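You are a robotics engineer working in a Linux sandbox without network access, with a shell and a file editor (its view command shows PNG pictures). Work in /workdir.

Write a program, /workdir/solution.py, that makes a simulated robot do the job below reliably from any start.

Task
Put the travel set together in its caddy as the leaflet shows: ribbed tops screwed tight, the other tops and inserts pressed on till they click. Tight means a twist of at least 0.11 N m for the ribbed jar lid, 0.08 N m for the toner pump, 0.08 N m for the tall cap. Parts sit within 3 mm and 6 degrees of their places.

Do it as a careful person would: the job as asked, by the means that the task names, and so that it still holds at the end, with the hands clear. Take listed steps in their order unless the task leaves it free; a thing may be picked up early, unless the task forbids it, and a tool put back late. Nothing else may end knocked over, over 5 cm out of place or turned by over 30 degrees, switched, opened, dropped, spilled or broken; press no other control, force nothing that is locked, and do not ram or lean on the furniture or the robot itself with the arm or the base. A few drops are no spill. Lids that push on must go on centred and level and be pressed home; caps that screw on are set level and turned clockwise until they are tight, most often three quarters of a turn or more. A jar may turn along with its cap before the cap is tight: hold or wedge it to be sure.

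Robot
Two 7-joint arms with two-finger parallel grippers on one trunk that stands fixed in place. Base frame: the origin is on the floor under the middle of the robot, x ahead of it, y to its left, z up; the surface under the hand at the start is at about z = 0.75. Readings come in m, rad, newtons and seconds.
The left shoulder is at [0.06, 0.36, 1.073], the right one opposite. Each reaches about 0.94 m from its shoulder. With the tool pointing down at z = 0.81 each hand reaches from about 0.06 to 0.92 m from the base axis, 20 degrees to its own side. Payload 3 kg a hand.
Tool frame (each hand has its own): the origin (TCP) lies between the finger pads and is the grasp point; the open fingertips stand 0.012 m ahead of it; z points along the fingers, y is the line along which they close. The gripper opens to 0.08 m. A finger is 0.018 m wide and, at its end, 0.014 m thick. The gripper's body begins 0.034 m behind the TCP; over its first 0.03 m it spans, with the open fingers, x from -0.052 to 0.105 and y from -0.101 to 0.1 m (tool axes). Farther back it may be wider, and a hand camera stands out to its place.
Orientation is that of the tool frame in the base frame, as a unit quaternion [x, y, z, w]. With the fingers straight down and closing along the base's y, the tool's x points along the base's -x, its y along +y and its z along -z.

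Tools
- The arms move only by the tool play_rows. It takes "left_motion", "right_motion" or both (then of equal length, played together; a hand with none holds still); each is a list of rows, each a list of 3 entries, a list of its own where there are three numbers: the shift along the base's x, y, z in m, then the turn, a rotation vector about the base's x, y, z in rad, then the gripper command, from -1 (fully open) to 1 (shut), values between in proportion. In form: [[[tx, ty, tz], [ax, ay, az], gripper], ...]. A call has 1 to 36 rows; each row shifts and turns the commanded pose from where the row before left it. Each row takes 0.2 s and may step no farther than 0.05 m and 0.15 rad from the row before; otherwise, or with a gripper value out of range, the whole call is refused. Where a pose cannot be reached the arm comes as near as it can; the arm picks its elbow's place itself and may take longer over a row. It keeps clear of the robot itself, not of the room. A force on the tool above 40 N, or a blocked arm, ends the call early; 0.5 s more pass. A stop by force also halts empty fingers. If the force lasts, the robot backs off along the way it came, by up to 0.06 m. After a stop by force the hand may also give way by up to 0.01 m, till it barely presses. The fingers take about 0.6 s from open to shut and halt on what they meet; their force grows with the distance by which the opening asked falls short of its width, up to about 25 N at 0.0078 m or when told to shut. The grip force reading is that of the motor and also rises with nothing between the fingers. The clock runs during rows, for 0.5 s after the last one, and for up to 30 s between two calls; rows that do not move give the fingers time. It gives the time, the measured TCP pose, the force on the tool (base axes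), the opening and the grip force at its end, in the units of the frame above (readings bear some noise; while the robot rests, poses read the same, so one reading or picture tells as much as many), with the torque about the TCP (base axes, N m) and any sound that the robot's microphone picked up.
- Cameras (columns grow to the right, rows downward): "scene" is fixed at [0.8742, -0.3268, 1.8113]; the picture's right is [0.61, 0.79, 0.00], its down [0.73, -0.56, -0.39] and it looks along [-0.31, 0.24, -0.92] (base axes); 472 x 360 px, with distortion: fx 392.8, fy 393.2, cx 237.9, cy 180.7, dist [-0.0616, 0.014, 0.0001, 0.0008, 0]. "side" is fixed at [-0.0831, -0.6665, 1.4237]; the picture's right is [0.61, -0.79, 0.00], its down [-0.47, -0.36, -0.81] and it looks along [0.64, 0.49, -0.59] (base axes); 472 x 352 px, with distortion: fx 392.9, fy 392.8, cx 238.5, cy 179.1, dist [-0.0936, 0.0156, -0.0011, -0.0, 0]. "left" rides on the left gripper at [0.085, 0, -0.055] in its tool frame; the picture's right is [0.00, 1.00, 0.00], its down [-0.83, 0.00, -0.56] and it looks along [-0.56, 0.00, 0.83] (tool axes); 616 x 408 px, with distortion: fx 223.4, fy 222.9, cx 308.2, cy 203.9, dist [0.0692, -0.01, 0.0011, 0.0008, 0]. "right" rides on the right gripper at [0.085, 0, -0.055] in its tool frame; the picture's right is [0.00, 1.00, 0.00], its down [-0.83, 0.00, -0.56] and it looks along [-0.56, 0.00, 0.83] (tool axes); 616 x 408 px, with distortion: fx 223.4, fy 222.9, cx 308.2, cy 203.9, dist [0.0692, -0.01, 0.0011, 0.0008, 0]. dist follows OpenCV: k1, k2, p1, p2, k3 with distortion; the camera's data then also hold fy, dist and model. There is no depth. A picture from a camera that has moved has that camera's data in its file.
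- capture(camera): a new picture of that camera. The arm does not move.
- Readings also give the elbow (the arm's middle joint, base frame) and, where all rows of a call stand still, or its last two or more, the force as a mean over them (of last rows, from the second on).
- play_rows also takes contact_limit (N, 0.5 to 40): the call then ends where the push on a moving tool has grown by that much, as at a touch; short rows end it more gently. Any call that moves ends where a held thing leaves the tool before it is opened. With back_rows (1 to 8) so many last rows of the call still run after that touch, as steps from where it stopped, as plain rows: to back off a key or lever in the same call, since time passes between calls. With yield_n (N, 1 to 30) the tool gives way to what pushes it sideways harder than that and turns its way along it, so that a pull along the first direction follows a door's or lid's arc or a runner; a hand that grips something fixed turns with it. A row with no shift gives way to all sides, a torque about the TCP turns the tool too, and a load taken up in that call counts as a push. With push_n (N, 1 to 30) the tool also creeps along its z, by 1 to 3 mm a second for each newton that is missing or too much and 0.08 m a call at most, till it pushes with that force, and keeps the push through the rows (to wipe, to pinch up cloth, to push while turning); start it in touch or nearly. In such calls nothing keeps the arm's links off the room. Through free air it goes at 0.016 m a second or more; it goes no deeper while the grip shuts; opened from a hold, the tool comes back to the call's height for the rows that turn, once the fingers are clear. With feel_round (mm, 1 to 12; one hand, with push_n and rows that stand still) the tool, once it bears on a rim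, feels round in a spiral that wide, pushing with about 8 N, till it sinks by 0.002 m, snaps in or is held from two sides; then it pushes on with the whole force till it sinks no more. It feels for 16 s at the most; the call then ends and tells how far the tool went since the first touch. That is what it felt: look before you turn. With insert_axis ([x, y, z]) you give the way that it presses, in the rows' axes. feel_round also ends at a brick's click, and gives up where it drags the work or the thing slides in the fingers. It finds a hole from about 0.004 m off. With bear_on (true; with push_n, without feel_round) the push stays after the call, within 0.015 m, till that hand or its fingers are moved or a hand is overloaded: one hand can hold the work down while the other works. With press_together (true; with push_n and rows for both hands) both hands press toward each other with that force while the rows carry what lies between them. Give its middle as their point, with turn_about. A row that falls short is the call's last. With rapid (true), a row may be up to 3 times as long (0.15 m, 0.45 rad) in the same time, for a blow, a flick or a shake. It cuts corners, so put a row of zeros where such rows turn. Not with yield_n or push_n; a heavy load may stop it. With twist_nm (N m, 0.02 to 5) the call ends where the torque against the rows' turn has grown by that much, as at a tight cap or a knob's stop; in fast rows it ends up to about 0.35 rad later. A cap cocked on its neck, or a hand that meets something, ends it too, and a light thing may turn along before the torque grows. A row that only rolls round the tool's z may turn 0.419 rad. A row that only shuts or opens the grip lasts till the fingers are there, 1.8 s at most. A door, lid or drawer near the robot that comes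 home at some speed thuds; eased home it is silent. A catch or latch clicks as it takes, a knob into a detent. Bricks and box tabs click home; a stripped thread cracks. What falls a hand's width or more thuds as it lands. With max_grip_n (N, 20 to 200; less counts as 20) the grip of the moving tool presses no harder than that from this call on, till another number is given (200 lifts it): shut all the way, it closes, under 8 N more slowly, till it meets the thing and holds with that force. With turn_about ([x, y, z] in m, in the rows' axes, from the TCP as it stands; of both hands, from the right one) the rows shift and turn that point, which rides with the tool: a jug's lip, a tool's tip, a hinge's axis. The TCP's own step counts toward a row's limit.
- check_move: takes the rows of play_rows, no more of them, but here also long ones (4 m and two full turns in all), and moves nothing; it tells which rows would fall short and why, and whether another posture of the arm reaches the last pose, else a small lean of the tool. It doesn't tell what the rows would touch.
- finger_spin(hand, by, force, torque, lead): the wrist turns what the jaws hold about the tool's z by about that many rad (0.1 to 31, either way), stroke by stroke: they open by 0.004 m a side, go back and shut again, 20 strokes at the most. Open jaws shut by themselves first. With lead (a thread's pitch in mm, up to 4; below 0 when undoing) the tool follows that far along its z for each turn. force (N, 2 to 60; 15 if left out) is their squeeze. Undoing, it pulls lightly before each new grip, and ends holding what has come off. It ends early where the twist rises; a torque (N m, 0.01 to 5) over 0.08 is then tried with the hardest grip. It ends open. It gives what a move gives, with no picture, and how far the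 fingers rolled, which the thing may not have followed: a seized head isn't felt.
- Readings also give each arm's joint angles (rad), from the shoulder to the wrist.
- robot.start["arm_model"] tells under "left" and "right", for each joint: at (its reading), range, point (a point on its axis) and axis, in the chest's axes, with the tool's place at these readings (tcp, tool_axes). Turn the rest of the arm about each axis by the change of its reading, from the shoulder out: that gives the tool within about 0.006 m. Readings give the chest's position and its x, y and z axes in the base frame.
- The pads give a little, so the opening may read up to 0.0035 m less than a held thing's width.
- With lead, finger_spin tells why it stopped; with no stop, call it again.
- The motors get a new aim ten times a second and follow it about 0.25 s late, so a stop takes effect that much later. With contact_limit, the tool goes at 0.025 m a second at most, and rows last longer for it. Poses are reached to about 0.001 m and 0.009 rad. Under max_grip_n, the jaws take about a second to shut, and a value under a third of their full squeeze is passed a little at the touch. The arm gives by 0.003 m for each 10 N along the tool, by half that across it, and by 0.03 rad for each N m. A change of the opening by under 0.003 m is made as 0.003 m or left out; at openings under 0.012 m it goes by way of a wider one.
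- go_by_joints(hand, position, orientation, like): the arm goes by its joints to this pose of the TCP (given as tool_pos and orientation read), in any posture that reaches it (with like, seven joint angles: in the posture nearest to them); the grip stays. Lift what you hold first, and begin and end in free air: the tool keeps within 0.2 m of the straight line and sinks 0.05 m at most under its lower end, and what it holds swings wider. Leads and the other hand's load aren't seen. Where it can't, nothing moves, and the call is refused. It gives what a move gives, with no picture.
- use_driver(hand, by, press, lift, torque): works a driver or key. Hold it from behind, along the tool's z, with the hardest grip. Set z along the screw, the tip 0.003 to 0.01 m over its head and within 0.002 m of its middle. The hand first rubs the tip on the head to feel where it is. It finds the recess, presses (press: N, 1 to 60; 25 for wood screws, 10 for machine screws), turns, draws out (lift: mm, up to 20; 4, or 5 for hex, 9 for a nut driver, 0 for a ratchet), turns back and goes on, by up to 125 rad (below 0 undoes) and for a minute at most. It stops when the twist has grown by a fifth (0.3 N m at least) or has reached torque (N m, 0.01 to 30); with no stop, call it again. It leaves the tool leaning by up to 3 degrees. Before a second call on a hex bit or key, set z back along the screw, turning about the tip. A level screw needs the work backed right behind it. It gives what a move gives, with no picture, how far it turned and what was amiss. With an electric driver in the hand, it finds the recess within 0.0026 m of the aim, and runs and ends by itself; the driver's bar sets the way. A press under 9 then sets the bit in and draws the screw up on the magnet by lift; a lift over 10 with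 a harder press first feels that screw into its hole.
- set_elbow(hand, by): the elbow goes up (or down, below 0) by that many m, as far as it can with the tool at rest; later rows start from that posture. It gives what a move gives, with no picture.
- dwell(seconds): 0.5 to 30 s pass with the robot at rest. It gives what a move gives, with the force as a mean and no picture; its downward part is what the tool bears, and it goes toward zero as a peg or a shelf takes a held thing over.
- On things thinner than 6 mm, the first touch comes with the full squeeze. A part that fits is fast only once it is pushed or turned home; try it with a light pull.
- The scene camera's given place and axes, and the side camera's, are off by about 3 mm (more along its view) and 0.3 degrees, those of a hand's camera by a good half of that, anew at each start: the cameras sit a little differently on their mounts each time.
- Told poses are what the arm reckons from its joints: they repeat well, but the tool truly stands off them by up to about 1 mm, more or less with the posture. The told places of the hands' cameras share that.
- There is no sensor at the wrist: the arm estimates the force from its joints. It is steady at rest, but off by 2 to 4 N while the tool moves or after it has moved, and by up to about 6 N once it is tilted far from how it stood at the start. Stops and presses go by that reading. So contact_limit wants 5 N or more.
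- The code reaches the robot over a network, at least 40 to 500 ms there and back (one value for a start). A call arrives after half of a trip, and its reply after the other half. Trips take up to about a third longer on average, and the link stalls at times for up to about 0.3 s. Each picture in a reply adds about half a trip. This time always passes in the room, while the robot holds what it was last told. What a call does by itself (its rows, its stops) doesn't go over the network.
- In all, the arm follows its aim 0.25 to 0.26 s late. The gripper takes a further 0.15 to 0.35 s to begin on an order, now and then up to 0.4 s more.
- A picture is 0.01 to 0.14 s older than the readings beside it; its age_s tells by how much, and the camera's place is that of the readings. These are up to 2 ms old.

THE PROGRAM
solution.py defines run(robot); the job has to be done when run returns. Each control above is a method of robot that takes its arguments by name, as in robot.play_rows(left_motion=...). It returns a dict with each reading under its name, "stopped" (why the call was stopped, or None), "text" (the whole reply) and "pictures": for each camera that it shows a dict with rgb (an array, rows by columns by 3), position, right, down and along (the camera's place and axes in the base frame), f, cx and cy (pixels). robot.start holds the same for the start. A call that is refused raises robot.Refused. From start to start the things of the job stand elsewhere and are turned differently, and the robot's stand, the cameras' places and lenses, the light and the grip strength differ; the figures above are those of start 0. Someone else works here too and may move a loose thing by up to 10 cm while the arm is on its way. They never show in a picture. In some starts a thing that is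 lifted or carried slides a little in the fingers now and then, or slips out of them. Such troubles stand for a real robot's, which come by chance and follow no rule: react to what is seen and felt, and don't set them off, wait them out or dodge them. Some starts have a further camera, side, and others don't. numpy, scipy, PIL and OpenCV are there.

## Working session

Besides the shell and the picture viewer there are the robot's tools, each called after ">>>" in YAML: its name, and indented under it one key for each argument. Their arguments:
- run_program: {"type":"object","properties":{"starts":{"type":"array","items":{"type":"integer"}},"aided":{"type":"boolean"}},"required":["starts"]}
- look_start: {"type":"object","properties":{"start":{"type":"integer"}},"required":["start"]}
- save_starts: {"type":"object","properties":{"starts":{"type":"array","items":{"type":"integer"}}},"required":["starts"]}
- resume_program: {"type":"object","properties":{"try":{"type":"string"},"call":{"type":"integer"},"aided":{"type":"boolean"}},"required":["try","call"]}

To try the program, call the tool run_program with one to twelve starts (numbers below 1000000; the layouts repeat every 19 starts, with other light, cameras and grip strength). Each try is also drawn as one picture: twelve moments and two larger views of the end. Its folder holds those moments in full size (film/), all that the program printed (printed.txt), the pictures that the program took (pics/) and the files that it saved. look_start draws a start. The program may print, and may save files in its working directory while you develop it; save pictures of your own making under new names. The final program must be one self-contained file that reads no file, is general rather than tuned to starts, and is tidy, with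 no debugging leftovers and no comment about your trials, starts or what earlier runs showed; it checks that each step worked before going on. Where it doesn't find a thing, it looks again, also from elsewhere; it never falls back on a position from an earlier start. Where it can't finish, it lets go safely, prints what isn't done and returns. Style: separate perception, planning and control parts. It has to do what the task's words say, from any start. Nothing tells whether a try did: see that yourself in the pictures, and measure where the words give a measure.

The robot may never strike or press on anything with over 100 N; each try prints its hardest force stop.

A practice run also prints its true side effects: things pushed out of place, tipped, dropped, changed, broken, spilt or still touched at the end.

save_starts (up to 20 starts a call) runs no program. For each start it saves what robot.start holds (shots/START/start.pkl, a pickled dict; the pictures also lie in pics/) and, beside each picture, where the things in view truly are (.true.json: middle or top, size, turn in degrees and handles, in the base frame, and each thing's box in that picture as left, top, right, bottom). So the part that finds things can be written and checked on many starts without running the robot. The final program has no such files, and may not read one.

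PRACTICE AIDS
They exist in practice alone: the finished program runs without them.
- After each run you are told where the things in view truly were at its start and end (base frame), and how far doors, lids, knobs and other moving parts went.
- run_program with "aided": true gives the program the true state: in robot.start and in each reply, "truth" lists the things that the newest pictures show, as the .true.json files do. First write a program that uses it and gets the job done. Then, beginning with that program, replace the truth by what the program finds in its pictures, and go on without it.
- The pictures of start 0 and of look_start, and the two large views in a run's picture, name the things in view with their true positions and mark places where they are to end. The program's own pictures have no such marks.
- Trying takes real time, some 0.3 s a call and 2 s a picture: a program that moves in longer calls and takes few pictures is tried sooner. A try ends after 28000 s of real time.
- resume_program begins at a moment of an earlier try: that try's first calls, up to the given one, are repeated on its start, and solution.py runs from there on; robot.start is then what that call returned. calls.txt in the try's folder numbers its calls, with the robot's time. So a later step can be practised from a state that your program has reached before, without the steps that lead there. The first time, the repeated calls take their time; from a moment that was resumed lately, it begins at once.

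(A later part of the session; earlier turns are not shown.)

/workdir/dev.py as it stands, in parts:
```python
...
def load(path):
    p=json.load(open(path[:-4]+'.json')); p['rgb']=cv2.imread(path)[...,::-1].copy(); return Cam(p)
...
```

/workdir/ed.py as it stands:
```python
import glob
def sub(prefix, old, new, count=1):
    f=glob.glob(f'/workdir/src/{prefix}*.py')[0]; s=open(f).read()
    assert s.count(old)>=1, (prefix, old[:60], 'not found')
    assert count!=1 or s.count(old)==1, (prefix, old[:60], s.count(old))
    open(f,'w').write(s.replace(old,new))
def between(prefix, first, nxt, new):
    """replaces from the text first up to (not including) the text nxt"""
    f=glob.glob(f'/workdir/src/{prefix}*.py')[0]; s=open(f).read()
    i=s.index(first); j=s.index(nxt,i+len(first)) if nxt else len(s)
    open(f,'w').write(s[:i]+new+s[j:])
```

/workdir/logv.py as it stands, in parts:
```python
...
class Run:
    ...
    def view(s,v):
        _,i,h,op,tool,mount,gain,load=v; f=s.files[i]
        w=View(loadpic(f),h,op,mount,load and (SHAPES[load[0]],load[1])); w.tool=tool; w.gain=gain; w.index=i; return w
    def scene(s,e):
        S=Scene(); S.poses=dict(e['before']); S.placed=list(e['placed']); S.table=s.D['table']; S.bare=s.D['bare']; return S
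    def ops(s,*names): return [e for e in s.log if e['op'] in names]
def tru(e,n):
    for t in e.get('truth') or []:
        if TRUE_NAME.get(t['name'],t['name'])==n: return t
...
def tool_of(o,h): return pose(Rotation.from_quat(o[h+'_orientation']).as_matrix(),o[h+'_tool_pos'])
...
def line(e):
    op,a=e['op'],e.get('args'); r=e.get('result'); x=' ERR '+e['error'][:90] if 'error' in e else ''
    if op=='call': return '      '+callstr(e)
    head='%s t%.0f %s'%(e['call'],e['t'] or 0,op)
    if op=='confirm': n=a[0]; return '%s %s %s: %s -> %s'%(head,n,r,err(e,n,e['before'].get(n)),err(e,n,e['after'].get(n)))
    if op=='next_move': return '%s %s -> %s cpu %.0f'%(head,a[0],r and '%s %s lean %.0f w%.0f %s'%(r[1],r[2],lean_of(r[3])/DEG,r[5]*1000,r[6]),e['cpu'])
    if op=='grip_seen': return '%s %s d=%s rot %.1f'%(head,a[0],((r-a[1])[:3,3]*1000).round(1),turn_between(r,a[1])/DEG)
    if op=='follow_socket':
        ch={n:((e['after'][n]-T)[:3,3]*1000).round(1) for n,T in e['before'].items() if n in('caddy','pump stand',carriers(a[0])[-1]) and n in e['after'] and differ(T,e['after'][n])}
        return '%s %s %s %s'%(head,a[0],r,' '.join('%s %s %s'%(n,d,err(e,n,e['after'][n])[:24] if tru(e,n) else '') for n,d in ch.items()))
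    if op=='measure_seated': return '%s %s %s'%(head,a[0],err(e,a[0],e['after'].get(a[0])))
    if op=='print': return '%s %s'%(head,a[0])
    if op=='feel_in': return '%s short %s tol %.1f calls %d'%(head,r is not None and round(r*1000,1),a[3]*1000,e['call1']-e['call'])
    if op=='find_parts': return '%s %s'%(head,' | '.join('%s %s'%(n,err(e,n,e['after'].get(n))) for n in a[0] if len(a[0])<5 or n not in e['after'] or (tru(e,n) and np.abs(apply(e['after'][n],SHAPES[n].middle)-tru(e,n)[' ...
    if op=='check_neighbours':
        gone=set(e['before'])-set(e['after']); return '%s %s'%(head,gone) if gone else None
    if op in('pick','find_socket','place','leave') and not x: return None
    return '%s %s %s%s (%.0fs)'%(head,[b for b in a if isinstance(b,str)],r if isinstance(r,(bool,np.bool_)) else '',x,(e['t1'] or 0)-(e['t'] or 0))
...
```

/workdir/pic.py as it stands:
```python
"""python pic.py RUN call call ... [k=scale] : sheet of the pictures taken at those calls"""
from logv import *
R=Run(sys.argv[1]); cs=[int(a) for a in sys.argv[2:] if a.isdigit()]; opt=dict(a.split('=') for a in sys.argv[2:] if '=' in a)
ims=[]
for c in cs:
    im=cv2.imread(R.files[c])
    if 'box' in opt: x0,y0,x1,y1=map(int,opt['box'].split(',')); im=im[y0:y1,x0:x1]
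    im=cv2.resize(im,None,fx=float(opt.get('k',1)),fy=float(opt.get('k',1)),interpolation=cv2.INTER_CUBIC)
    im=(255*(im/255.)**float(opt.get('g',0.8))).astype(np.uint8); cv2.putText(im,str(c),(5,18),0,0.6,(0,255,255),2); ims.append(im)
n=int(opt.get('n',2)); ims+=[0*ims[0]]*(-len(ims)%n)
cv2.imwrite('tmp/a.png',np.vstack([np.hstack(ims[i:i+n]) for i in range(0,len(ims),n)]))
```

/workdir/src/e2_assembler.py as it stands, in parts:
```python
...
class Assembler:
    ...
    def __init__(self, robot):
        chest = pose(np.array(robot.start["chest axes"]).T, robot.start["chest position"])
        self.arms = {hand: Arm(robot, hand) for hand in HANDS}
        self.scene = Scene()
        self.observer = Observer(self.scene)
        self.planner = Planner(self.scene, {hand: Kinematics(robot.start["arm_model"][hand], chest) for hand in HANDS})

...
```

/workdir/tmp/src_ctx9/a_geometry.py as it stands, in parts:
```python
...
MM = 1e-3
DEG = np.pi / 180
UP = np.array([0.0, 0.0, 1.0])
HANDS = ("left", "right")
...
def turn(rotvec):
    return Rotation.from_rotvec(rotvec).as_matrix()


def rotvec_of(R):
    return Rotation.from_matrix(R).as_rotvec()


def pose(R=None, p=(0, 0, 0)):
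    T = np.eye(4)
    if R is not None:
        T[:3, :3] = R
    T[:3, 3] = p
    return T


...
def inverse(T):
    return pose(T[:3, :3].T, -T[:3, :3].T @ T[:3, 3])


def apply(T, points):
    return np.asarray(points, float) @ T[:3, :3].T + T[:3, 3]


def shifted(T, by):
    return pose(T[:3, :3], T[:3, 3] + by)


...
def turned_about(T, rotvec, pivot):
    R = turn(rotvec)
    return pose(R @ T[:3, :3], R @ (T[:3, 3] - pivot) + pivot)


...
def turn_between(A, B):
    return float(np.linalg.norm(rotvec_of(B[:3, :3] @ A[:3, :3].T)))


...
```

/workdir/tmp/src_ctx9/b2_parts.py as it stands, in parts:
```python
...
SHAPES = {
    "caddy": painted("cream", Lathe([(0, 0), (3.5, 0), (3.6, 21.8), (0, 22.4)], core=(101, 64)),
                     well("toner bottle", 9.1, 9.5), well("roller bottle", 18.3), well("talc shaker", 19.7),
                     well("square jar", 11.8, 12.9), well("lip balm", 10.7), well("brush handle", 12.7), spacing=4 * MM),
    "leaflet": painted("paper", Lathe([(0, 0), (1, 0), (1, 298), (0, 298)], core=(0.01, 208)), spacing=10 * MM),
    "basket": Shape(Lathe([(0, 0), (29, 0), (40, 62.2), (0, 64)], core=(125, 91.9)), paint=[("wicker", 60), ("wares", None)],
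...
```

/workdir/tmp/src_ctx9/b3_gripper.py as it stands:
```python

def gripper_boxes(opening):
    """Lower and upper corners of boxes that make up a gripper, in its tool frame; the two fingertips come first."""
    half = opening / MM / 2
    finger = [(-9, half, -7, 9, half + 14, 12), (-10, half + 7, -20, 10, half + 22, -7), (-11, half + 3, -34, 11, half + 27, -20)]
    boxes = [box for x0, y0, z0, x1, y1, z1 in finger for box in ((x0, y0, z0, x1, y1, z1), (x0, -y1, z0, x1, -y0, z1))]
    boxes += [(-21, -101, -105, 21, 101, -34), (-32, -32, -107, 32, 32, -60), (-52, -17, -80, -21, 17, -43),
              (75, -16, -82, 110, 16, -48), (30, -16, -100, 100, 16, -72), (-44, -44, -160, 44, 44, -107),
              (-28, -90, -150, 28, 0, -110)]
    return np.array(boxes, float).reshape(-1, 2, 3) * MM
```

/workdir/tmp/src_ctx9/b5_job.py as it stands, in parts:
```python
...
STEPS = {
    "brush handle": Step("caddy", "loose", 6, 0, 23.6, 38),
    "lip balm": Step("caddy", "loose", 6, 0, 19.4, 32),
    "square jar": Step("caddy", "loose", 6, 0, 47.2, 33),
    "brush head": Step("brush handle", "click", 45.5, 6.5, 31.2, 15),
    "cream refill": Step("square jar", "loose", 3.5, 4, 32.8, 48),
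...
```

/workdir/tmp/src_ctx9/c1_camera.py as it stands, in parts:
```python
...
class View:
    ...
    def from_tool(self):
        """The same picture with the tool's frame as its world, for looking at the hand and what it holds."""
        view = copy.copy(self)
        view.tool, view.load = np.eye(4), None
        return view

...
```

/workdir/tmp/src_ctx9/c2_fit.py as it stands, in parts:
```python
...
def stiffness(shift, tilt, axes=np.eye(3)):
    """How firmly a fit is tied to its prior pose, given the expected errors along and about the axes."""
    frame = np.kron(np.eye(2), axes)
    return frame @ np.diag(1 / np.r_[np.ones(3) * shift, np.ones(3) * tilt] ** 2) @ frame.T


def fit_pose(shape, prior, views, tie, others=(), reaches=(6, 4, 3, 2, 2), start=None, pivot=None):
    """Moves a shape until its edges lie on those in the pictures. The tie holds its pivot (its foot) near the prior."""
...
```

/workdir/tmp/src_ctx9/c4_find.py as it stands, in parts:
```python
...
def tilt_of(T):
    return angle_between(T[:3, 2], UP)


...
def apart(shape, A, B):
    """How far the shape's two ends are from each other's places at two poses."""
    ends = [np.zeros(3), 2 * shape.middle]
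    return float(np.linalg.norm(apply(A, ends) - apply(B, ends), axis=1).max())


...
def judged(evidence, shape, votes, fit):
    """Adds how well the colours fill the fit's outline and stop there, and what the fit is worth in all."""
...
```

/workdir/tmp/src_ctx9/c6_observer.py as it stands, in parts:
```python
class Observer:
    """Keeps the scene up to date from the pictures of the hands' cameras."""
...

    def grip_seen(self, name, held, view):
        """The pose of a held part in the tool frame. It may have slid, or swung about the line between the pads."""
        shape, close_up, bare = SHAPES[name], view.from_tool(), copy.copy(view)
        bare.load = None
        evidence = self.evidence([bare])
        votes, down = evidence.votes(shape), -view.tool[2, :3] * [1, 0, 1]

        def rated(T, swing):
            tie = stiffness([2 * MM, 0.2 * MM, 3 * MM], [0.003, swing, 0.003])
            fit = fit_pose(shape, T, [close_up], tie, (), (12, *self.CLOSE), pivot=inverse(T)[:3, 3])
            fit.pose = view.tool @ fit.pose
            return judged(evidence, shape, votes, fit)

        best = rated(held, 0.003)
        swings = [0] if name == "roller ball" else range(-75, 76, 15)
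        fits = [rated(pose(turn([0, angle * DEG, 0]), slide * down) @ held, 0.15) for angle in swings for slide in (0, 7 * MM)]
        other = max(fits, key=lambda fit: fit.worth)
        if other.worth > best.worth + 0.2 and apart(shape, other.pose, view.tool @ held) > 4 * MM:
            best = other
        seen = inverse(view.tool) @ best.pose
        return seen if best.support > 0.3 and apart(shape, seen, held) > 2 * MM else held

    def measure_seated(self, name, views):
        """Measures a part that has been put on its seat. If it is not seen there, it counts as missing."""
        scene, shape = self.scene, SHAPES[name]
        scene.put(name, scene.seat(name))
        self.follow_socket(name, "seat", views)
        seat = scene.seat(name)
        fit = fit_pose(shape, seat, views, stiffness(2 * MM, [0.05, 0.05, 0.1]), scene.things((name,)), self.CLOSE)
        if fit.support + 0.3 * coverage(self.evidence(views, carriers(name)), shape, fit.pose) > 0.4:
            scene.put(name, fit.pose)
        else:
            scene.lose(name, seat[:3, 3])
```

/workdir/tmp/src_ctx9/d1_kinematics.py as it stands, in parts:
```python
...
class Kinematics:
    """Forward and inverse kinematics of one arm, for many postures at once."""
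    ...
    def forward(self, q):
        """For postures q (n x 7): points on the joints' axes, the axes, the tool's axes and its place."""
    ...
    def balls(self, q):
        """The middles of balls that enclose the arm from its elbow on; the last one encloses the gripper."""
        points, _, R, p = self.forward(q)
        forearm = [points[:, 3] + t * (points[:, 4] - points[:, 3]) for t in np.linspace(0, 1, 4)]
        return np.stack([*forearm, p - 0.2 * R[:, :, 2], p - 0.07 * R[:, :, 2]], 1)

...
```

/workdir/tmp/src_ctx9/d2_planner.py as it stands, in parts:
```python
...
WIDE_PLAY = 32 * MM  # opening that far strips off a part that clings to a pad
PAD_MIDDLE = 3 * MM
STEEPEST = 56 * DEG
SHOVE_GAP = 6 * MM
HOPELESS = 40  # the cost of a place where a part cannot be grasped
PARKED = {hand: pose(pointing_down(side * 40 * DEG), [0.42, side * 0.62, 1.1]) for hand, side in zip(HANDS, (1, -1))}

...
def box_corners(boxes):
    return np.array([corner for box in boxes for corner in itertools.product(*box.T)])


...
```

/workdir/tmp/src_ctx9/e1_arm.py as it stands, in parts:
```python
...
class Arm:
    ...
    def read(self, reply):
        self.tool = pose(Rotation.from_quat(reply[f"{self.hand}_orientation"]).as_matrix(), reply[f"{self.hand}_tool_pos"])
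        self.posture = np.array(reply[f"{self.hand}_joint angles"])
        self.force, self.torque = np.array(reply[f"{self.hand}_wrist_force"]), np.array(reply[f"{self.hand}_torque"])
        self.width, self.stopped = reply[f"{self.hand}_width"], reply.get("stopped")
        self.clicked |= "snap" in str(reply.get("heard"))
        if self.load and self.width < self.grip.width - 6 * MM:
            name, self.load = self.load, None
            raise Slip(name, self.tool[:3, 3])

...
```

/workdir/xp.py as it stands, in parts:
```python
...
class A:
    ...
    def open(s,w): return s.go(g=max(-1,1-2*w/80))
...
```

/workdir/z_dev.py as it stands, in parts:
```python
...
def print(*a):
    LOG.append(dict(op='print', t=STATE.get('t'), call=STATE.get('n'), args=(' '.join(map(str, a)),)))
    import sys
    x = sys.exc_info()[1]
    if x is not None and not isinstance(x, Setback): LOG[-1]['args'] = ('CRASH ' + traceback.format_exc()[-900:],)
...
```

```bash
cd /workdir && python - <<'E'
from logv import *
R=Run('33_13')
st=pickle.load(open('shots/13/start.pkl','rb')); chest=pose(np.array(st['chest axes']).T,st['chest position'])
K={h:Kinematics(st['arm_model'][h],chest) for h in HANDS}
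print(K['right'].points.round(3))
for e in R.log:
    if e['op']=='call' and e.get('call') in (584,586,450,456):
        o=e['reply']
        print(e['call'],o['text'][:300].replace('\n',' ') if e['call']<500 else '')
        for h in HANDS:
            q=np.array(o[h+'_joint angles']); print(h,q,K[h].forward(q)[0][0].round(3).tolist(),K[h].balls(q)[0].round(3).tolist())
        if e['call']>500:
            T=tool_of(o,'left'); c=apply(T,box_corners(gripper_boxes(0.03))).reshape(-1,8,3)
            print('box corners to right base axis',np.linalg.norm(c[...,:2]-K['right'].points[0][:2],axis=2).min(1).round(3))
e=[e for e in R.ops('next_move') if e['call']<585][-1]
print(line(e)); print({n:(T[:3,3]*1000).round() for n,T in e['before'].items() if n not in e['placed']})
E
python pic.py 33_13 $(python - <<'E'
from logv import *
R=Run('33_13'); print(*[c for c in R.files if c<30][:2])
E
) ; ls runs/033_start13/film | head -3
```

```text
[[ 0.06 -0.36  1.07]
 [ 0.06 -0.36  1.07]
 [-0.04 -0.36  1.37]
 [ 0.04 -0.36  1.4 ]
 [ 0.41 -0.34  1.27]
 [ 0.41 -0.34  1.27]
 [ 0.5  -0.33  1.17]]
450 time_s: 848.5 left_tool_pos: [0.4207, 0.6191, 1.0997] left_orientation: [-0.343, 0.939, -0.001, -0.002] left_wrist_force: [1.1, 0.5, -1.1] left_torque: [0.05, 0.24, -0.18] left_width: 0.0186 left_grasp_force: 0.1 left_joint angles: [-0.241, -0.354, -0.351, 2.347, -0.131, 1.136, 0.185] left_elbow: [0
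left [-0.24 -0.35 -0.35  2.35 -0.13  1.14  0.18] [[0.06, 0.36, 1.073], [0.06, 0.36, 1.073], [-0.046, 0.334, 1.369], [0.017, 0.379, 1.396], [0.345, 0.577, 1.307], [0.345, 0.577, 1.307], [0.421, 0.62, 1.2]] [[0.017, 0.379, 1.396], [0.126, 0.445, 1.366], [0.236, 0.511, 1.337], [0.345, 0.577, 1.307], [0.421, 0.62, 1.3], [0.421, 0.62, 1.17]]
right [0.67 1.01 0.21 1.23 0.37 1.49 0.69] [[0.06, -0.36, 1.073], [0.06, -0.36, 1.073], [0.27, -0.195, 1.242], [0.293, -0.154, 1.174], [0.523, 0.117, 1.007], [0.523, 0.117, 1.007], [0.495, 0.172, 0.883]] [[0.293, -0.154, 1.174], [0.369, -0.064, 1.118], [0.446, 0.026, 1.062], [0.523, 0.117, 1.007], [0.566, 0.173, 0.954], [0.474, 0.172, 0.862]]
456 time_s: 858.0 left_tool_pos: [0.4209, 0.6194, 1.0997] left_orientation: [-0.343, 0.939, -0.001, -0.002] left_wrist_force: [0.7, 0.8, -0.9] left_torque: [0.04, 0.29, -0.23] left_width: 0.0186 left_grasp_force: 0.0 left_joint angles: [-0.241, -0.353, -0.351, 2.347, -0.131, 1.136, 0.185] left_elbow: [0
left [-0.24 -0.35 -0.35  2.35 -0.13  1.14  0.18] [[0.06, 0.36, 1.073], [0.06, 0.36, 1.073], [-0.046, 0.334, 1.369], [0.018, 0.379, 1.396], [0.345, 0.577, 1.307], [0.345, 0.577, 1.307], [0.421, 0.62, 1.199]] [[0.018, 0.379, 1.396], [0.127, 0.445, 1.366], [0.236, 0.511, 1.337], [0.345, 0.577, 1.307], [0.421, 0.62, 1.299], [0.421, 0.62, 1.169]]
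right [0.65 1.   0.23 1.25 0.37 1.47 0.69] [[0.06, -0.36, 1.073], [0.06, -0.36, 1.073], [0.271, -0.199, 1.244], [0.294, -0.158, 1.177], [0.523, 0.113, 1.007], [0.523, 0.113, 1.007], [0.495, 0.17, 0.883]] [[0.294, -0.158, 1.177], [0.371, -0.068, 1.12], [0.447, 0.023, 1.063], [0.523, 0.113, 1.007], [0.566, 0.169, 0.954], [0.474, 0.17, 0.862]]
584 
left [ 0.69  0.66  0.72  1.84 -0.57  0.86 -0.85] [[0.06, 0.36, 1.073], [0.06, 0.36, 1.073], [0.21, 0.236, 1.322], [0.213, 0.163, 1.284], [0.217, -0.176, 1.085], [0.217, -0.176, 1.085], [0.207, -0.263, 0.978]] [[0.213, 0.163, 1.284], [0.214, 0.05, 1.218], [0.216, -0.063, 1.151], [0.217, -0.176, 1.085], [0.207, -0.263, 1.078], [0.207, -0.263, 0.948]]
right [-0.49 -0.34 -0.12  2.35 -0.04  1.13  0.11] [[0.06, -0.36, 1.073], [0.06, -0.36, 1.073], [-0.032, -0.311, 1.371], [0.032, -0.356, 1.398], [0.348, -0.571, 1.307], [0.348, -0.571, 1.307], [0.421, -0.62, 1.2]] [[0.032, -0.356, 1.398], [0.137, -0.428, 1.368], [0.242, -0.5, 1.338], [0.348, -0.571, 1.307], [0.421, -0.62, 1.3], [0.421, -0.62, 1.17]]
box corners to right base axis [0.17 0.17 0.17 0.17 0.17 0.17 0.18 0.15 0.12 0.25 0.21 0.14 0.15]
586 
left [ 0.67  0.62  0.75  1.84 -0.53  0.9  -0.87] [[0.06, 0.36, 1.073], [0.06, 0.36, 1.073], [0.203, 0.247, 1.331], [0.207, 0.172, 1.296], [0.214, -0.175, 1.113], [0.214, -0.175, 1.113], [0.205, -0.262, 1.005]] [[0.207, 0.172, 1.296], [0.209, 0.056, 1.235], [0.212, -0.059, 1.174], [0.214, -0.175, 1.113], [0.205, -0.262, 1.105], [0.205, -0.262, 0.975]]
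right [-0.49 -0.34 -0.12  2.35 -0.04  1.13  0.11] [[0.06, -0.36, 1.073], [0.06, -0.36, 1.073], [-0.032, -0.311, 1.371], [0.032, -0.356, 1.398], [0.348, -0.571, 1.307], [0.348, -0.571, 1.307], [0.421, -0.62, 1.2]] [[0.032, -0.356, 1.398], [0.137, -0.428, 1.368], [0.242, -0.5, 1.338], [0.348, -0.571, 1.307], [0.421, -0.62, 1.3], [0.421, -0.62, 1.17]]
box corners to right base axis [0.17 0.17 0.17 0.17 0.17 0.17 0.18 0.15 0.12 0.25 0.21 0.14 0.15]
583 t1060 next_move roller ball -> roller ball left lean 0 w20 seat cpu 0
{'left mat': array([341., 213., 749.]), 'right mat': array([ 345., -355.,  749.]), 'basket': array([ 667., -294.,  750.]), 'leaflet': array([512., 151., 750.]), 'caddy': array([359., -70., 750.]), 'pump stand': array([427., 313., 757.]), 'pump button': array([300., 279., 756.]), 'narrow cover': array([261., 300., 756.]), 'tall cap': array([ 282., -375.,  755.]), 'roller ball': array([ 251., -239.,  756.])}
00_0s.png
01_39s.png
02_108s.png
```

View /workdir/shots/13/pics/000_scene.png

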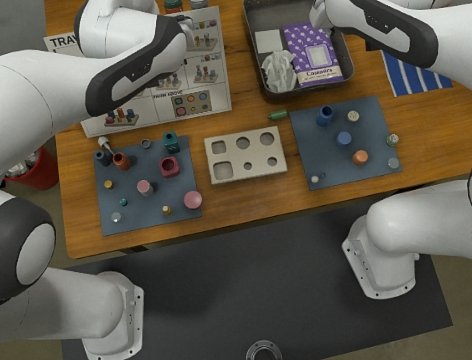

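```bash
cd /workdir && python - <<'E'
from ed import *
between('c6','    def grip_seen','    def measure_seated','''    def grip_seen(self, name, held, view):
        """The pose of a held part in the tool frame. It may have slid down, swung about the line between the pads,
        or sit cocked between them."""
        shape, close_up, bare = SHAPES[name], view.from_tool(), copy.copy(view)
        bare.load = None
        evidence = self.evidence([bare])
        votes, down = evidence.votes(shape), -view.tool[2, :3] * [1, 0, 1]

        def rated(T, cocking=0.003, swinging=0.003):
            tie = stiffness([2 * MM, 0.2 * MM, 3 * MM], [cocking, swinging, 0.003])
            fit = fit_pose(shape, T, [close_up], tie, (), (12, *self.CLOSE), pivot=inverse(T)[:3, 3] + PAD_MIDDLE * T[2, :3])
            fit.pose = view.tool @ fit.pose
            return judged(evidence, shape, votes, fit)

        best = rated(held)
        kinds = [[rated(shifted(held, slide * MM * down)) for slide in range(5, 26, 5)]]
        if name != "roller ball":
            kinds.append([rated(pose(turn([0, angle * DEG, 0]), slide * MM * down) @ held, swinging=0.15)
                          for angle in range(-75, 76, 15) for slide in (0, 7, 16)])
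            kinds.append([rated(turned_about(held, [angle * DEG, 0, 0], PAD_MIDDLE * UP), cocking=0.1) for angle in (-14, 14)])
        for fits in kinds:
            other = max(fits, key=lambda fit: fit.worth)
            DBG.append((best.worth, best.support, other.worth, other.support, apart(shape, other.pose, best.pose)))
            if other.worth > best.worth + 0.2 and apart(shape, other.pose, best.pose) > 3 * MM:
                best = other
        seen = inverse(view.tool) @ best.pose
        return seen if best.support > 0.3 and apart(shape, seen, held) > 2 * MM else held

''')
sub('d2','PAD_MIDDLE = 3 * MM\n','')
sub('b3','\n\ndef gripper_boxes','\nPAD_MIDDLE = 3 * MM\n\n\ndef gripper_boxes')
E
cat > t_grip.py <<'E'
"""re-runs grip_seen on recorded views"""
from logv import *
import time,builtins
builtins.DBG=[]
runs=sys.argv[1:]
for r in runs:
    R=Run(r); seen={}; cnt=0; t0=time.time()
    for e in R.ops('grip_seen'):
        name,held,v=e['args']; t=tru(e,name); v=v[-1] if isinstance(v,list) else v
        seen[name]=seen.get(name,0)+1
        if seen[name]>7 or e.get('result') is None: continue
        S=R.scene(e); O=Observer(S); w=R.view(v); DBG.clear(); new=O.grip_seen(name,held,w); cnt+=1
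        tool=v[4]; b0,b1=(apply(H,SHAPES[name].middle) for H in (held,new)); c=apply(inverse(tool),t['centre']) if t else b0
        rot=rotvec_of(new[:3,:3]@held[:3,:3].T)/DEG
        if max(np.linalg.norm(c-b0),np.linalg.norm(c-b1))>0.0028 or np.abs(rot).max()>2:
            print(r,e['call'],name,'before',((c-b0)*1000).round(1) if t else '?','after',((c-b1)*1000).round(1),'rot',rot.round(),'tilt %.0f true %s'%(tilt_of(tool@new)/DEG,t and t['tilt']),'w%.1f'%((v[3]-STEPS[name].width)*1000),' '.join('%.2f/%.2f>%.2f/%.2f'%d[:4] for d in DBG),flush=True)
    print(r,cnt,'%.1fs each'%((time.time()-t0)/cnt),flush=True)
E
export OMP_NUM_THREADS=1 OPENBLAS_NUM_THREADS=1
(python t_grip.py 33_3 33_42 33_55 33_39 33_13 33_43 > tmp/o1 2>&1 & python t_grip.py 33_44 33_46 33_47 33_50 33_52 33_53 29_4 > tmp/o2 2>&1; wait); cat tmp/o1 tmp/o2
```

```text
33_3 38 brush handle before [-0.   0.7 -0.2] after [ 0.8  0.6 -0.4] rot [ 0.  3. -0.] tilt 3 true 0 w-0.6 1.67/0.63>1.51/0.53 1.67/0.63>1.91/0.78 1.91/0.78>1.26/0.44
33_3 235 talc shaker before [ 0.8 -0.6 20.5] after [ 0.3 -0.6 -0.3] rot [-0. -0.  0.] tilt 0 true 1 w-1.1 0.94/0.47>1.37/0.68 1.37/0.68>1.33/0.59 1.37/0.68>0.71/0.41
33_3 254 talc shaker before [ 0.4  0.6 20.4] after [-0.2  0.6 -0.3] rot [-0. -0.  0.] tilt 0 true 1 w-1.1 0.83/0.41>1.27/0.65 1.27/0.65>1.39/0.65 1.27/0.65>0.63/0.37
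33_3 273 talc shaker before [ 0.3  0.  20.4] after [-0.3 -0.  -0.3] rot [-0.  0.  0.] tilt 0 true 1 w-1.1 0.82/0.42>1.21/0.61 1.21/0.61>1.33/0.62 1.21/0.61>0.65/0.34
33_3 290 talc shaker before [-15.4   2.   14.1] after [-5.   2.  12.3] rot [  0. -59.   0.] tilt 59 true 45 w-0.8 0.31/0.44>0.44/0.48 0.31/0.44>1.09/0.62 1.09/0.62>0.31/0.47
33_3 292 talc shaker before [-9.7  0.9  6.6] after [-9.7  0.9  6.6] rot [0. 0. 0.] tilt 12 true 17 w-1.3 1.40/0.61>1.59/0.69 1.40/0.61>1.51/0.63 1.40/0.61>1.49/0.65
33_3 32 0.4s each
33_42 263 roller bottle before [-0.2 -0.1 19.2] after [-0.5 -0.1 -0. ] rot [-0. -0. -0.] tilt 0 true 0 w-0.9 0.93/0.37>1.74/0.75 1.74/0.75>1.64/0.67 1.74/0.75>0.60/0.28
33_42 282 roller bottle before [-2.5 -0.4 11.2] after [-3.6 -0.5  0.6] rot [-0. -0.  0.] tilt 0 true 9 w-0.9 1.06/0.39>1.29/0.53 1.29/0.53>1.47/0.56 1.29/0.53>0.73/0.35
33_42 26 0.3s each
33_55 382 sifter before ? after [ 2.  -2.5  0.9] rot [-15.   0.  -0.] tilt 16 true None w-0.5 0.98/0.34>0.76/0.29 0.98/0.34>1.17/0.38 0.98/0.34>1.28/0.48
33_55 27 0.3s each
33_39 22 0.3s each
33_13 23 0.4s each
33_43 22 0.3s each
33_44 29 0.3s each
33_46 38 brush handle before [-1.  -0.2 -0.4] after [ 0.6 -0.1 -0.4] rot [ 0.  3. -0.] tilt 3 true 0 w-0.5 1.81/0.67>1.24/0.38 1.81/0.67>2.04/0.81 2.04/0.81>1.13/0.32
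33_46 27 0.3s each
33_47 228 roller bottle before [-1.9  0.6  2.4] after [-1.9  0.6  2.4] rot [0. 0. 0.] tilt 90 true 89 w-0.5 1.70/0.81>1.69/0.81 1.70/0.81>1.72/0.82 1.70/0.81>1.64/0.77
33_47 24 0.3s each
33_50 26 0.4s each
33_52 38 brush handle before [ 0.3 -0.3  0.1] after [ 1.6 -0.3 -0.3] rot [-0.  3.  0.] tilt 3 true 1 w-0.6 1.56/0.52>1.43/0.45 1.56/0.52>1.88/0.73 1.88/0.73>1.08/0.28
33_52 22 0.3s each
33_53 24 0.4s each
29_4 54 brush handle before [-6.9  0.6  5.1] after [-2.4  0.6  1.2] rot [ -0. -35.   0.] tilt 29 true 23 w-0.9 0.63/0.38>0.27/0.27 0.63/0.38>1.45/0.80 1.45/0.80>0.52/0.36
29_4 2 0.3s each
```

```bash
cd /workdir && python - <<'E'
from ed import *
sub('c6','''            DBG.append((best.worth, best.support, other.worth, other.support, apart(shape, other.pose, best.pose)))
            if other.worth > best.worth + 0.2 and apart(shape, other.pose, best.pose) > 3 * MM:
''','''            distinct = apart(shape, other.pose, best.pose) > 4 * MM or turn_between(other.pose, best.pose) > 8 * DEG
            DBG.append((best.worth, best.support, other.worth, other.support, distinct))
            if distinct and other.worth > best.worth + 0.17:
''')
s=open('t_grip.py').read().replace("if seen[name]>7","if seen[name]>(12 if name=='sifter' else 7)").replace("or np.abs(rot).max()>2:","or np.abs(rot).max()>2 or any(d[4] and d[2]>d[0]+0.03 for d in DBG):").replace("'%.2f/%.2f>%.2f/%.2f'%d[:4]","'%.2f/%.2f>%.2f/%.2f%s'%(*d[:4],'*'*int(d[4]))")
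open('t_grip.py','w').write(s)
E
export OMP_NUM_THREADS=1 OPENBLAS_NUM_THREADS=1
(python t_grip.py 33_3 33_42 33_55 33_39 33_13 33_43 31_0 31_3 > tmp/o1 2>&1 & python t_grip.py 33_44 33_46 33_47 33_50 33_52 33_53 31_7 31_11 > tmp/o2 2>&1; wait); cat tmp/o1 tmp/o2 | grep -v each; python logv.py 33_55 300 420 | cut -c1-150
```

```text
33_3 95 brush head before ? after [0. 0. 0.] rot [0. 0. 0.] tilt 1 true None w-0.2 1.51/0.56>0.95/0.51* 1.51/0.56>1.58/0.58* 1.51/0.56>1.47/0.53*
33_3 235 talc shaker before [ 0.8 -0.6 20.5] after [ 0.3 -0.6 -0.3] rot [-0. -0.  0.] tilt 0 true 1 w-1.1 0.94/0.47>1.37/0.68* 1.37/0.68>1.33/0.59* 1.37/0.68>0.71/0.41*
33_3 254 talc shaker before [ 0.4  0.6 20.4] after [-0.2  0.6 -0.3] rot [-0. -0.  0.] tilt 0 true 1 w-1.1 0.83/0.41>1.27/0.65* 1.27/0.65>1.39/0.65* 1.27/0.65>0.63/0.37*
33_3 273 talc shaker before [ 0.3  0.  20.4] after [-0.3 -0.  -0.3] rot [-0.  0.  0.] tilt 0 true 1 w-1.1 0.82/0.42>1.21/0.61* 1.21/0.61>1.33/0.62* 1.21/0.61>0.65/0.34*
33_3 290 talc shaker before [-15.4   2.   14.1] after [-5.   2.  12.3] rot [  0. -59.   0.] tilt 59 true 45 w-0.8 0.31/0.44>0.44/0.48* 0.31/0.44>1.09/0.62* 1.09/0.62>0.31/0.47*
33_3 292 talc shaker before [-9.7  0.9  6.6] after [-1.6  1.  -1.4] rot [ 0.  0. -0.] tilt 12 true 17 w-1.3 1.40/0.61>1.59/0.69* 1.59/0.69>1.51/0.63* 1.59/0.69>1.49/0.65*
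33_3 348 talc shaker before [-0.2  0.4 -0.3] after [-0.2  0.4 -0.3] rot [0. 0. 0.] tilt 0 true 3 w-0.6 1.03/0.51>1.00/0.48* 1.03/0.51>1.11/0.45* 1.03/0.51>0.76/0.31*
33_42 263 roller bottle before [-0.2 -0.1 19.2] after [-0.5 -0.1 -0. ] rot [-0. -0. -0.] tilt 0 true 0 w-0.9 0.93/0.37>1.74/0.75* 1.74/0.75>1.64/0.67 1.74/0.75>0.60/0.28*
33_42 282 roller bottle before [-2.5 -0.4 11.2] after [-0.8 -0.3  1.3] rot [ 0. -9. -0.] tilt 9 true 9 w-0.9 1.06/0.39>1.29/0.53* 1.29/0.53>1.47/0.56* 1.47/0.56>0.73/0.35*
33_55 321 sifter before ? after [ 7.  -0.  -4.2] rot [ -0. -33.  -0.] tilt 33 true None w-1.1 0.97/0.35>0.99/0.43* 0.97/0.35>1.16/0.41* 1.16/0.41>1.16/0.41*
33_55 342 sifter before ? after [0. 0. 0.] rot [0. 0. 0.] tilt 0 true None w-1.1 0.98/0.32>1.08/0.48* 0.98/0.32>1.11/0.39* 0.98/0.32>1.05/0.35*
33_55 363 sifter before ? after [-6.2  0.   2.8] rot [-0. 32.  0.] tilt 32 true None w-1.1 0.99/0.35>1.11/0.51* 0.99/0.35>1.17/0.37* 1.17/0.37>1.06/0.34*
33_55 382 sifter before ? after [-2.6  0.   2.7] rot [-0. 18.  0.] tilt 18 true None w-0.5 0.98/0.34>0.76/0.29* 0.98/0.34>1.17/0.38* 1.17/0.38>1.28/0.48*
33_55 384 sifter before ? after [0. 0. 0.] rot [0. 0. 0.] tilt 0 true None w-0.5 0.72/0.37>0.26/0.30* 0.72/0.37>0.88/0.46* 0.72/0.37>0.81/0.42*
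33_39 322 toner pump before [ 1.2 -0.2  2.4] after [ 1.7 -0.2 -2. ] rot [ 0. -4. -0.] tilt 3 true 1 w-1.3 0.56/0.42>0.85/0.63 0.56/0.42>0.92/0.64* 0.92/0.64>0.21/0.20*
33_44 306 roller bottle before [ 0.7 -0.6 -0.8] after [ 0.7 -0.6 -0.8] rot [0. 0. 0.] tilt 0 true 0 w0.0 1.39/0.56>1.14/0.41* 1.39/0.56>1.46/0.56* 1.39/0.56>0.91/0.31*
33_44 670 narrow cover before [ 1.  -0.3  0.2] after [-1.2 -0.3  2.2] rot [-0. -0. -0.] tilt 0 true 180 w0.2 1.82/0.66>1.85/0.66* 1.82/0.66>2.07/0.82 1.82/0.66>1.43/0.39
33_46 608 narrow cover before [0.4 0.  2.7] after [0.4 0.  2.7] rot [0. 0. 0.] tilt 0 true 174 w0.2 0.58/0.33>0.74/0.40 0.58/0.33>1.15/0.66 0.58/0.33>0.62/0.33*
33_47 228 roller bottle before [-1.9  0.6  2.4] after [-1.9  0.6  2.4] rot [0. 0. 0.] tilt 90 true 89 w-0.5 1.70/0.81>1.69/0.81 1.70/0.81>1.72/0.82 1.70/0.81>1.64/0.77*
33_47 350 toner pump before [-0.3  1.2 -0.9] after [-0.3  1.2 -0.9] rot [0. 0. 0.] tilt 90 true 89 w-1.1 1.70/0.69>0.85/0.33 1.70/0.69>1.72/0.70 1.70/0.69>1.82/0.74*
33_53 372 toner pump before [-0.1  0.2  0.3] after [-0.1  0.2  0.3] rot [0. 0. 0.] tilt 40 true 40 w-1.3 1.37/0.48>1.33/0.45 1.37/0.48>1.41/0.38* 1.37/0.48>1.03/0.27*
31_7 328 toner pump before [ 1.3 -0.7  1.8] after [ 1.3 -0.7  1.8] rot [0. 0. 0.] tilt 90 true 88 w-24.7 1.75/0.61>1.77/0.61 1.75/0.61>1.88/0.68 1.75/0.61>1.79/0.62*
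0 t0 survey [] True (44s)
303 t557 grip_seen toner bottle d=[0. 0. 0.] rot 0.0
303 t557 follow_socket toner bottle True caddy [-0.5  0.2  0.2] e=[-1.4 -0.8 -0.2] tilt 
304 t559 feel_in short -0.5 tol 5.7 calls 1
309 t566 measure_seated toner bottle e=[-0.8  0.2  0.7] tilt 0/0
309 t566 follow_socket toner bottle True caddy [ 0.1 -0.1  0.1] e=[-1.2 -0.9 -0.1] tilt 
309 t566 next_move sifter -> sifter right lean 5 w32 seat cpu 0
314 t580 confirm sifter True: p=[ 385. -156.  762.] tilt 5 -> p=[ 385. -155.  763.] tilt 8
317 t586 insert ['right', 'seat']  ERR Setback('the sifter does not go in') (89s)
321 t590 grip_seen sifter d=[0. 0. 0.] rot 0.0
321 t590 follow_socket sifter True caddy [ 1.   1.  -1.2] e=[-0.3  0.1 -1.4] tilt  talc shaker [ 0.3  0.6 -1.9] e=[ 0.   0.9 -1.1] tilt 
322 t592 feel_in short 4.8 tol 2.0 calls 13
342 t620 grip_seen sifter d=[0. 0. 0.] rot 0.0
342 t620 follow_socket sifter True caddy [-0.2 -0.3  0.1] e=[-0.5 -0.2 -1.3] tilt  talc shaker [0.  0.1 0.2] e=[ 0.1  0.  -0.8] tilt 
343 t621 feel_in short 4.3 tol 2.0 calls 13
363 t649 grip_seen sifter d=[0. 0. 0.] rot 0.0
363 t649 follow_socket sifter True caddy [-0.3  0.2  0.1] e=[-0.8  0.  -1.2] tilt  talc shaker [ 0.1 -0.   0.3] e=[-0.8 -0.  -0.6] tilt 
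364 t650 feel_in short 3.7 tol 2.0 calls 13
380 t675 print Setback: the sifter does not go in.
380 t675 put_aside ['right']  (12s)
380 t675 set_down ['right', 'floor']  (12s)
382 t678 grip_seen sifter d=[ 4.9 -0.  -3.1] rot 17.7
384 t680 grip_seen sifter d=[0. 0. 0.] rot 0.0
389 t687 next_move sifter -> sifter right lean 0 w32 seat cpu 0
393 t690 confirm sifter True: p=[ 409. -126.  757.] tilt 0 -> p=[ 411. -125.  757.] tilt 0
396 t696 insert ['right', 'seat']  (8s)
400 t700 grip_seen sifter d=[0. 0. 0.] rot 0.0
400 t700 follow_socket sifter True talc shaker [-0.2  0.6 -0.2] e=[ 0.   0.5 -0.7] tilt 
401 t702 feel_in short 0.8 tol 2.0 calls 1
402 t704 click_on ['right', 'sifter'] True (9s)
407 t713 next_move ball holder -> ball holder left lean 0 w26 seat cpu 0
412 t726 confirm ball holder True: e=[-0.2 -0.7  0.2] tilt 0/0 -> e=[-0.7 -0.8  0.1] tilt 0/0
415 t732 insert ['left', 'seat']  (9s)
419 t736 grip_seen ball holder d=[0. 0. 0.] rot 0.0
419 t736 follow_socket ball holder True caddy [-0.  -1.1  0.7] e=[-0.8 -1.  -0.6] tilt  roller bottle [-0.1 -1.   0.8] e=[-1.1 -0.   0.5] tilt 
420 t738 feel_in short 0.2 tol 0.9 calls 1
```

```bash
cd /workdir && python pic.py 33_55 321 342 363 382 400 384 box=228,130,388,290 k=2.4 n=3
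```

```text
(no output)
```

View /workdir/tmp/a.png

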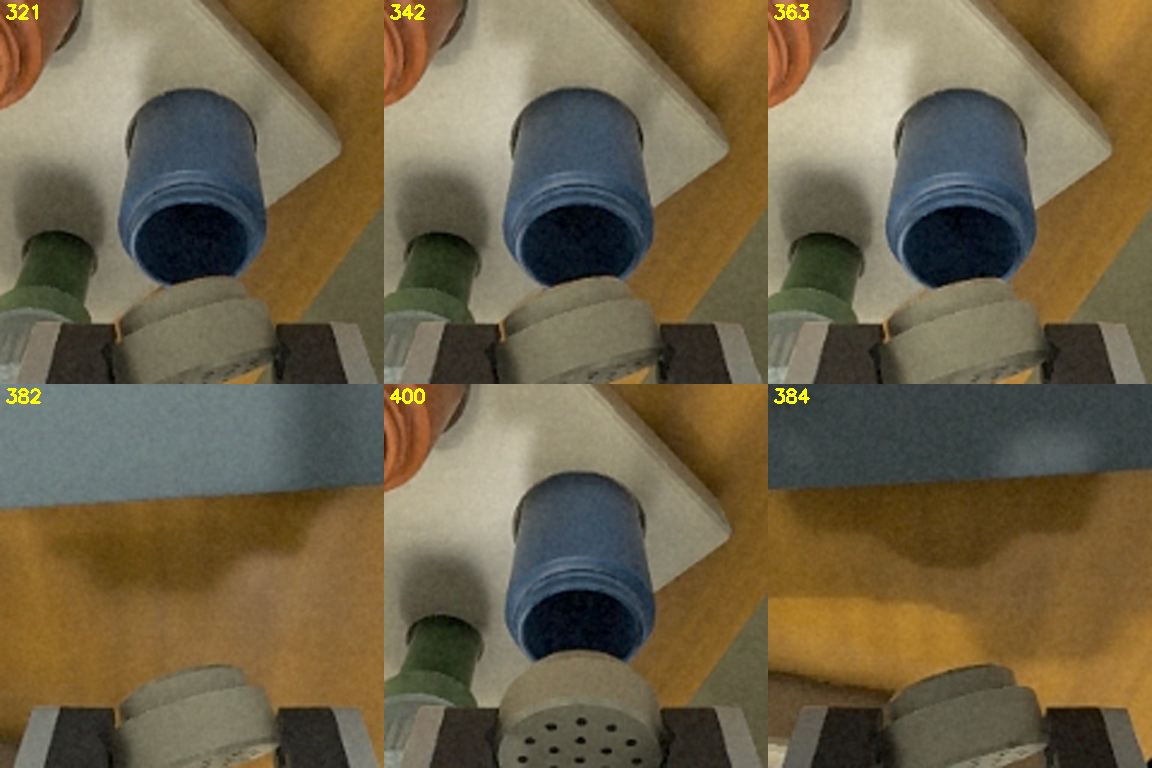

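```bash
cd /workdir && python - <<'E'
from ed import *
sub('c6','''            kinds.append([rated(turned_about(held, [angle * DEG, 0, 0], PAD_MIDDLE * UP), cocking=0.1) for angle in (-14, 14)])
''','''            kinds.append([rated(turned_about(held, [side * DEG, angle * DEG, 0], PAD_MIDDLE * UP), 0.1, 0.15)
                          for side in (-15, 15) for angle in range(-45, 46, 15)])
''')
E
export OMP_NUM_THREADS=1 OPENBLAS_NUM_THREADS=1
(python t_grip.py 33_3 33_42 33_55 33_39 33_13 33_43 31_0 31_3 > tmp/o1 2>&1 & python t_grip.py 33_44 33_46 33_47 33_50 33_52 33_53 31_7 31_11 > tmp/o2 2>&1; wait); cat tmp/o1 tmp/o2 | grep -v each | grep -v "talc sh"; tail -1 tmp/o1
```

```text
33_3 95 brush head before ? after [0. 0. 0.] rot [0. 0. 0.] tilt 1 true None w-0.2 1.51/0.56>0.95/0.51* 1.51/0.56>1.58/0.58* 1.51/0.56>1.48/0.56*
33_42 166 wide cover before ? after [0. 0. 0.] rot [0. 0. 0.] tilt 0 true None w-0.3 1.36/0.65>1.02/0.43* 1.36/0.65>1.42/0.69 1.36/0.65>1.45/0.66*
33_42 263 roller bottle before [-0.2 -0.1 19.2] after [-0.5 -0.1 -0. ] rot [-0. -0. -0.] tilt 0 true 0 w-0.9 0.93/0.37>1.74/0.75* 1.74/0.75>1.64/0.67 1.74/0.75>0.80/0.37*
33_42 282 roller bottle before [-2.5 -0.4 11.2] after [-0.8 -0.3  1.3] rot [ 0. -9. -0.] tilt 9 true 9 w-0.9 1.06/0.39>1.29/0.53* 1.29/0.53>1.47/0.56* 1.47/0.56>0.74/0.44*
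33_55 170 wide cover before ? after [0. 0. 0.] rot [0. 0. 0.] tilt 0 true None w0.0 1.41/0.68>1.09/0.45 1.41/0.68>1.39/0.56* 1.41/0.68>1.52/0.63*
33_55 321 sifter before ? after [-4.4  2.6  3.9] rot [17. 29.  1.] tilt 33 true None w-1.1 0.97/0.35>0.99/0.43* 0.97/0.35>1.16/0.41* 1.16/0.41>1.61/0.62*
33_55 342 sifter before ? after [-3.9  2.6  3.7] rot [17. 28.  1.] tilt 32 true None w-1.1 0.98/0.32>1.08/0.48* 0.98/0.32>1.11/0.39* 0.98/0.32>1.67/0.64*
33_55 363 sifter before ? after [-3.8  2.5  3.8] rot [16. 29.  0.] tilt 33 true None w-1.1 0.99/0.35>1.11/0.51* 0.99/0.35>1.17/0.37* 1.17/0.37>1.55/0.56*
33_55 382 sifter before ? after [-3.4  2.3  4. ] rot [15. 29.  0.] tilt 33 true None w-0.5 0.98/0.34>0.76/0.29* 0.98/0.34>1.17/0.38* 1.17/0.38>1.65/0.66*
33_55 384 sifter before ? after [-2.4  1.9  2.3] rot [17. 11. -1.] tilt 20 true None w-0.5 0.72/0.37>0.26/0.30* 0.72/0.37>0.88/0.46* 0.72/0.37>1.32/0.75*
33_39 322 toner pump before [ 1.2 -0.2  2.4] after [ 1.7 -0.2 -2. ] rot [ 0. -4. -0.] tilt 3 true 1 w-1.3 0.56/0.42>0.85/0.63 0.56/0.42>0.92/0.64* 0.92/0.64>0.32/0.29*
33_44 306 roller bottle before [ 0.7 -0.6 -0.8] after [ 0.7 -0.6 -0.8] rot [0. 0. 0.] tilt 0 true 0 w0.0 1.39/0.56>1.14/0.41* 1.39/0.56>1.46/0.56* 1.39/0.56>0.94/0.31*
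33_44 670 narrow cover before [ 1.  -0.3  0.2] after [-1.2 -0.3  2.2] rot [-0. -0. -0.] tilt 0 true 180 w0.2 1.82/0.66>1.85/0.66* 1.82/0.66>2.07/0.82 1.82/0.66>1.40/0.39*
33_47 228 roller bottle before [-1.9  0.6  2.4] after [-1.9  0.6  2.4] rot [0. 0. 0.] tilt 90 true 89 w-0.5 1.70/0.81>1.69/0.81 1.70/0.81>1.72/0.82 1.70/0.81>1.68/0.80*
33_47 350 toner pump before [-0.3  1.2 -0.9] after [-0.3  1.2 -0.9] rot [0. 0. 0.] tilt 90 true 89 w-1.1 1.70/0.69>0.85/0.33 1.70/0.69>1.72/0.70 1.70/0.69>1.84/0.76*
33_53 372 toner pump before [-0.1  0.2  0.3] after [-0.1  0.2  0.3] rot [0. 0. 0.] tilt 40 true 40 w-1.3 1.37/0.48>1.33/0.45 1.37/0.48>1.41/0.38* 1.37/0.48>1.23/0.30*
31_7 163 wide cover before ? after [0. 0. 0.] rot [0. 0. 0.] tilt 0 true None w-0.1 1.44/0.48>0.96/0.27 1.44/0.48>1.48/0.49 1.44/0.48>1.50/0.49*
31_7 328 toner pump before [ 1.3 -0.7  1.8] after [ 1.3 -0.7  1.8] rot [0. 0. 0.] tilt 90 true 88 w-24.7 1.75/0.61>1.77/0.61 1.75/0.61>1.88/0.68 1.75/0.61>1.88/0.68*
31_3 15 0.4s each
```

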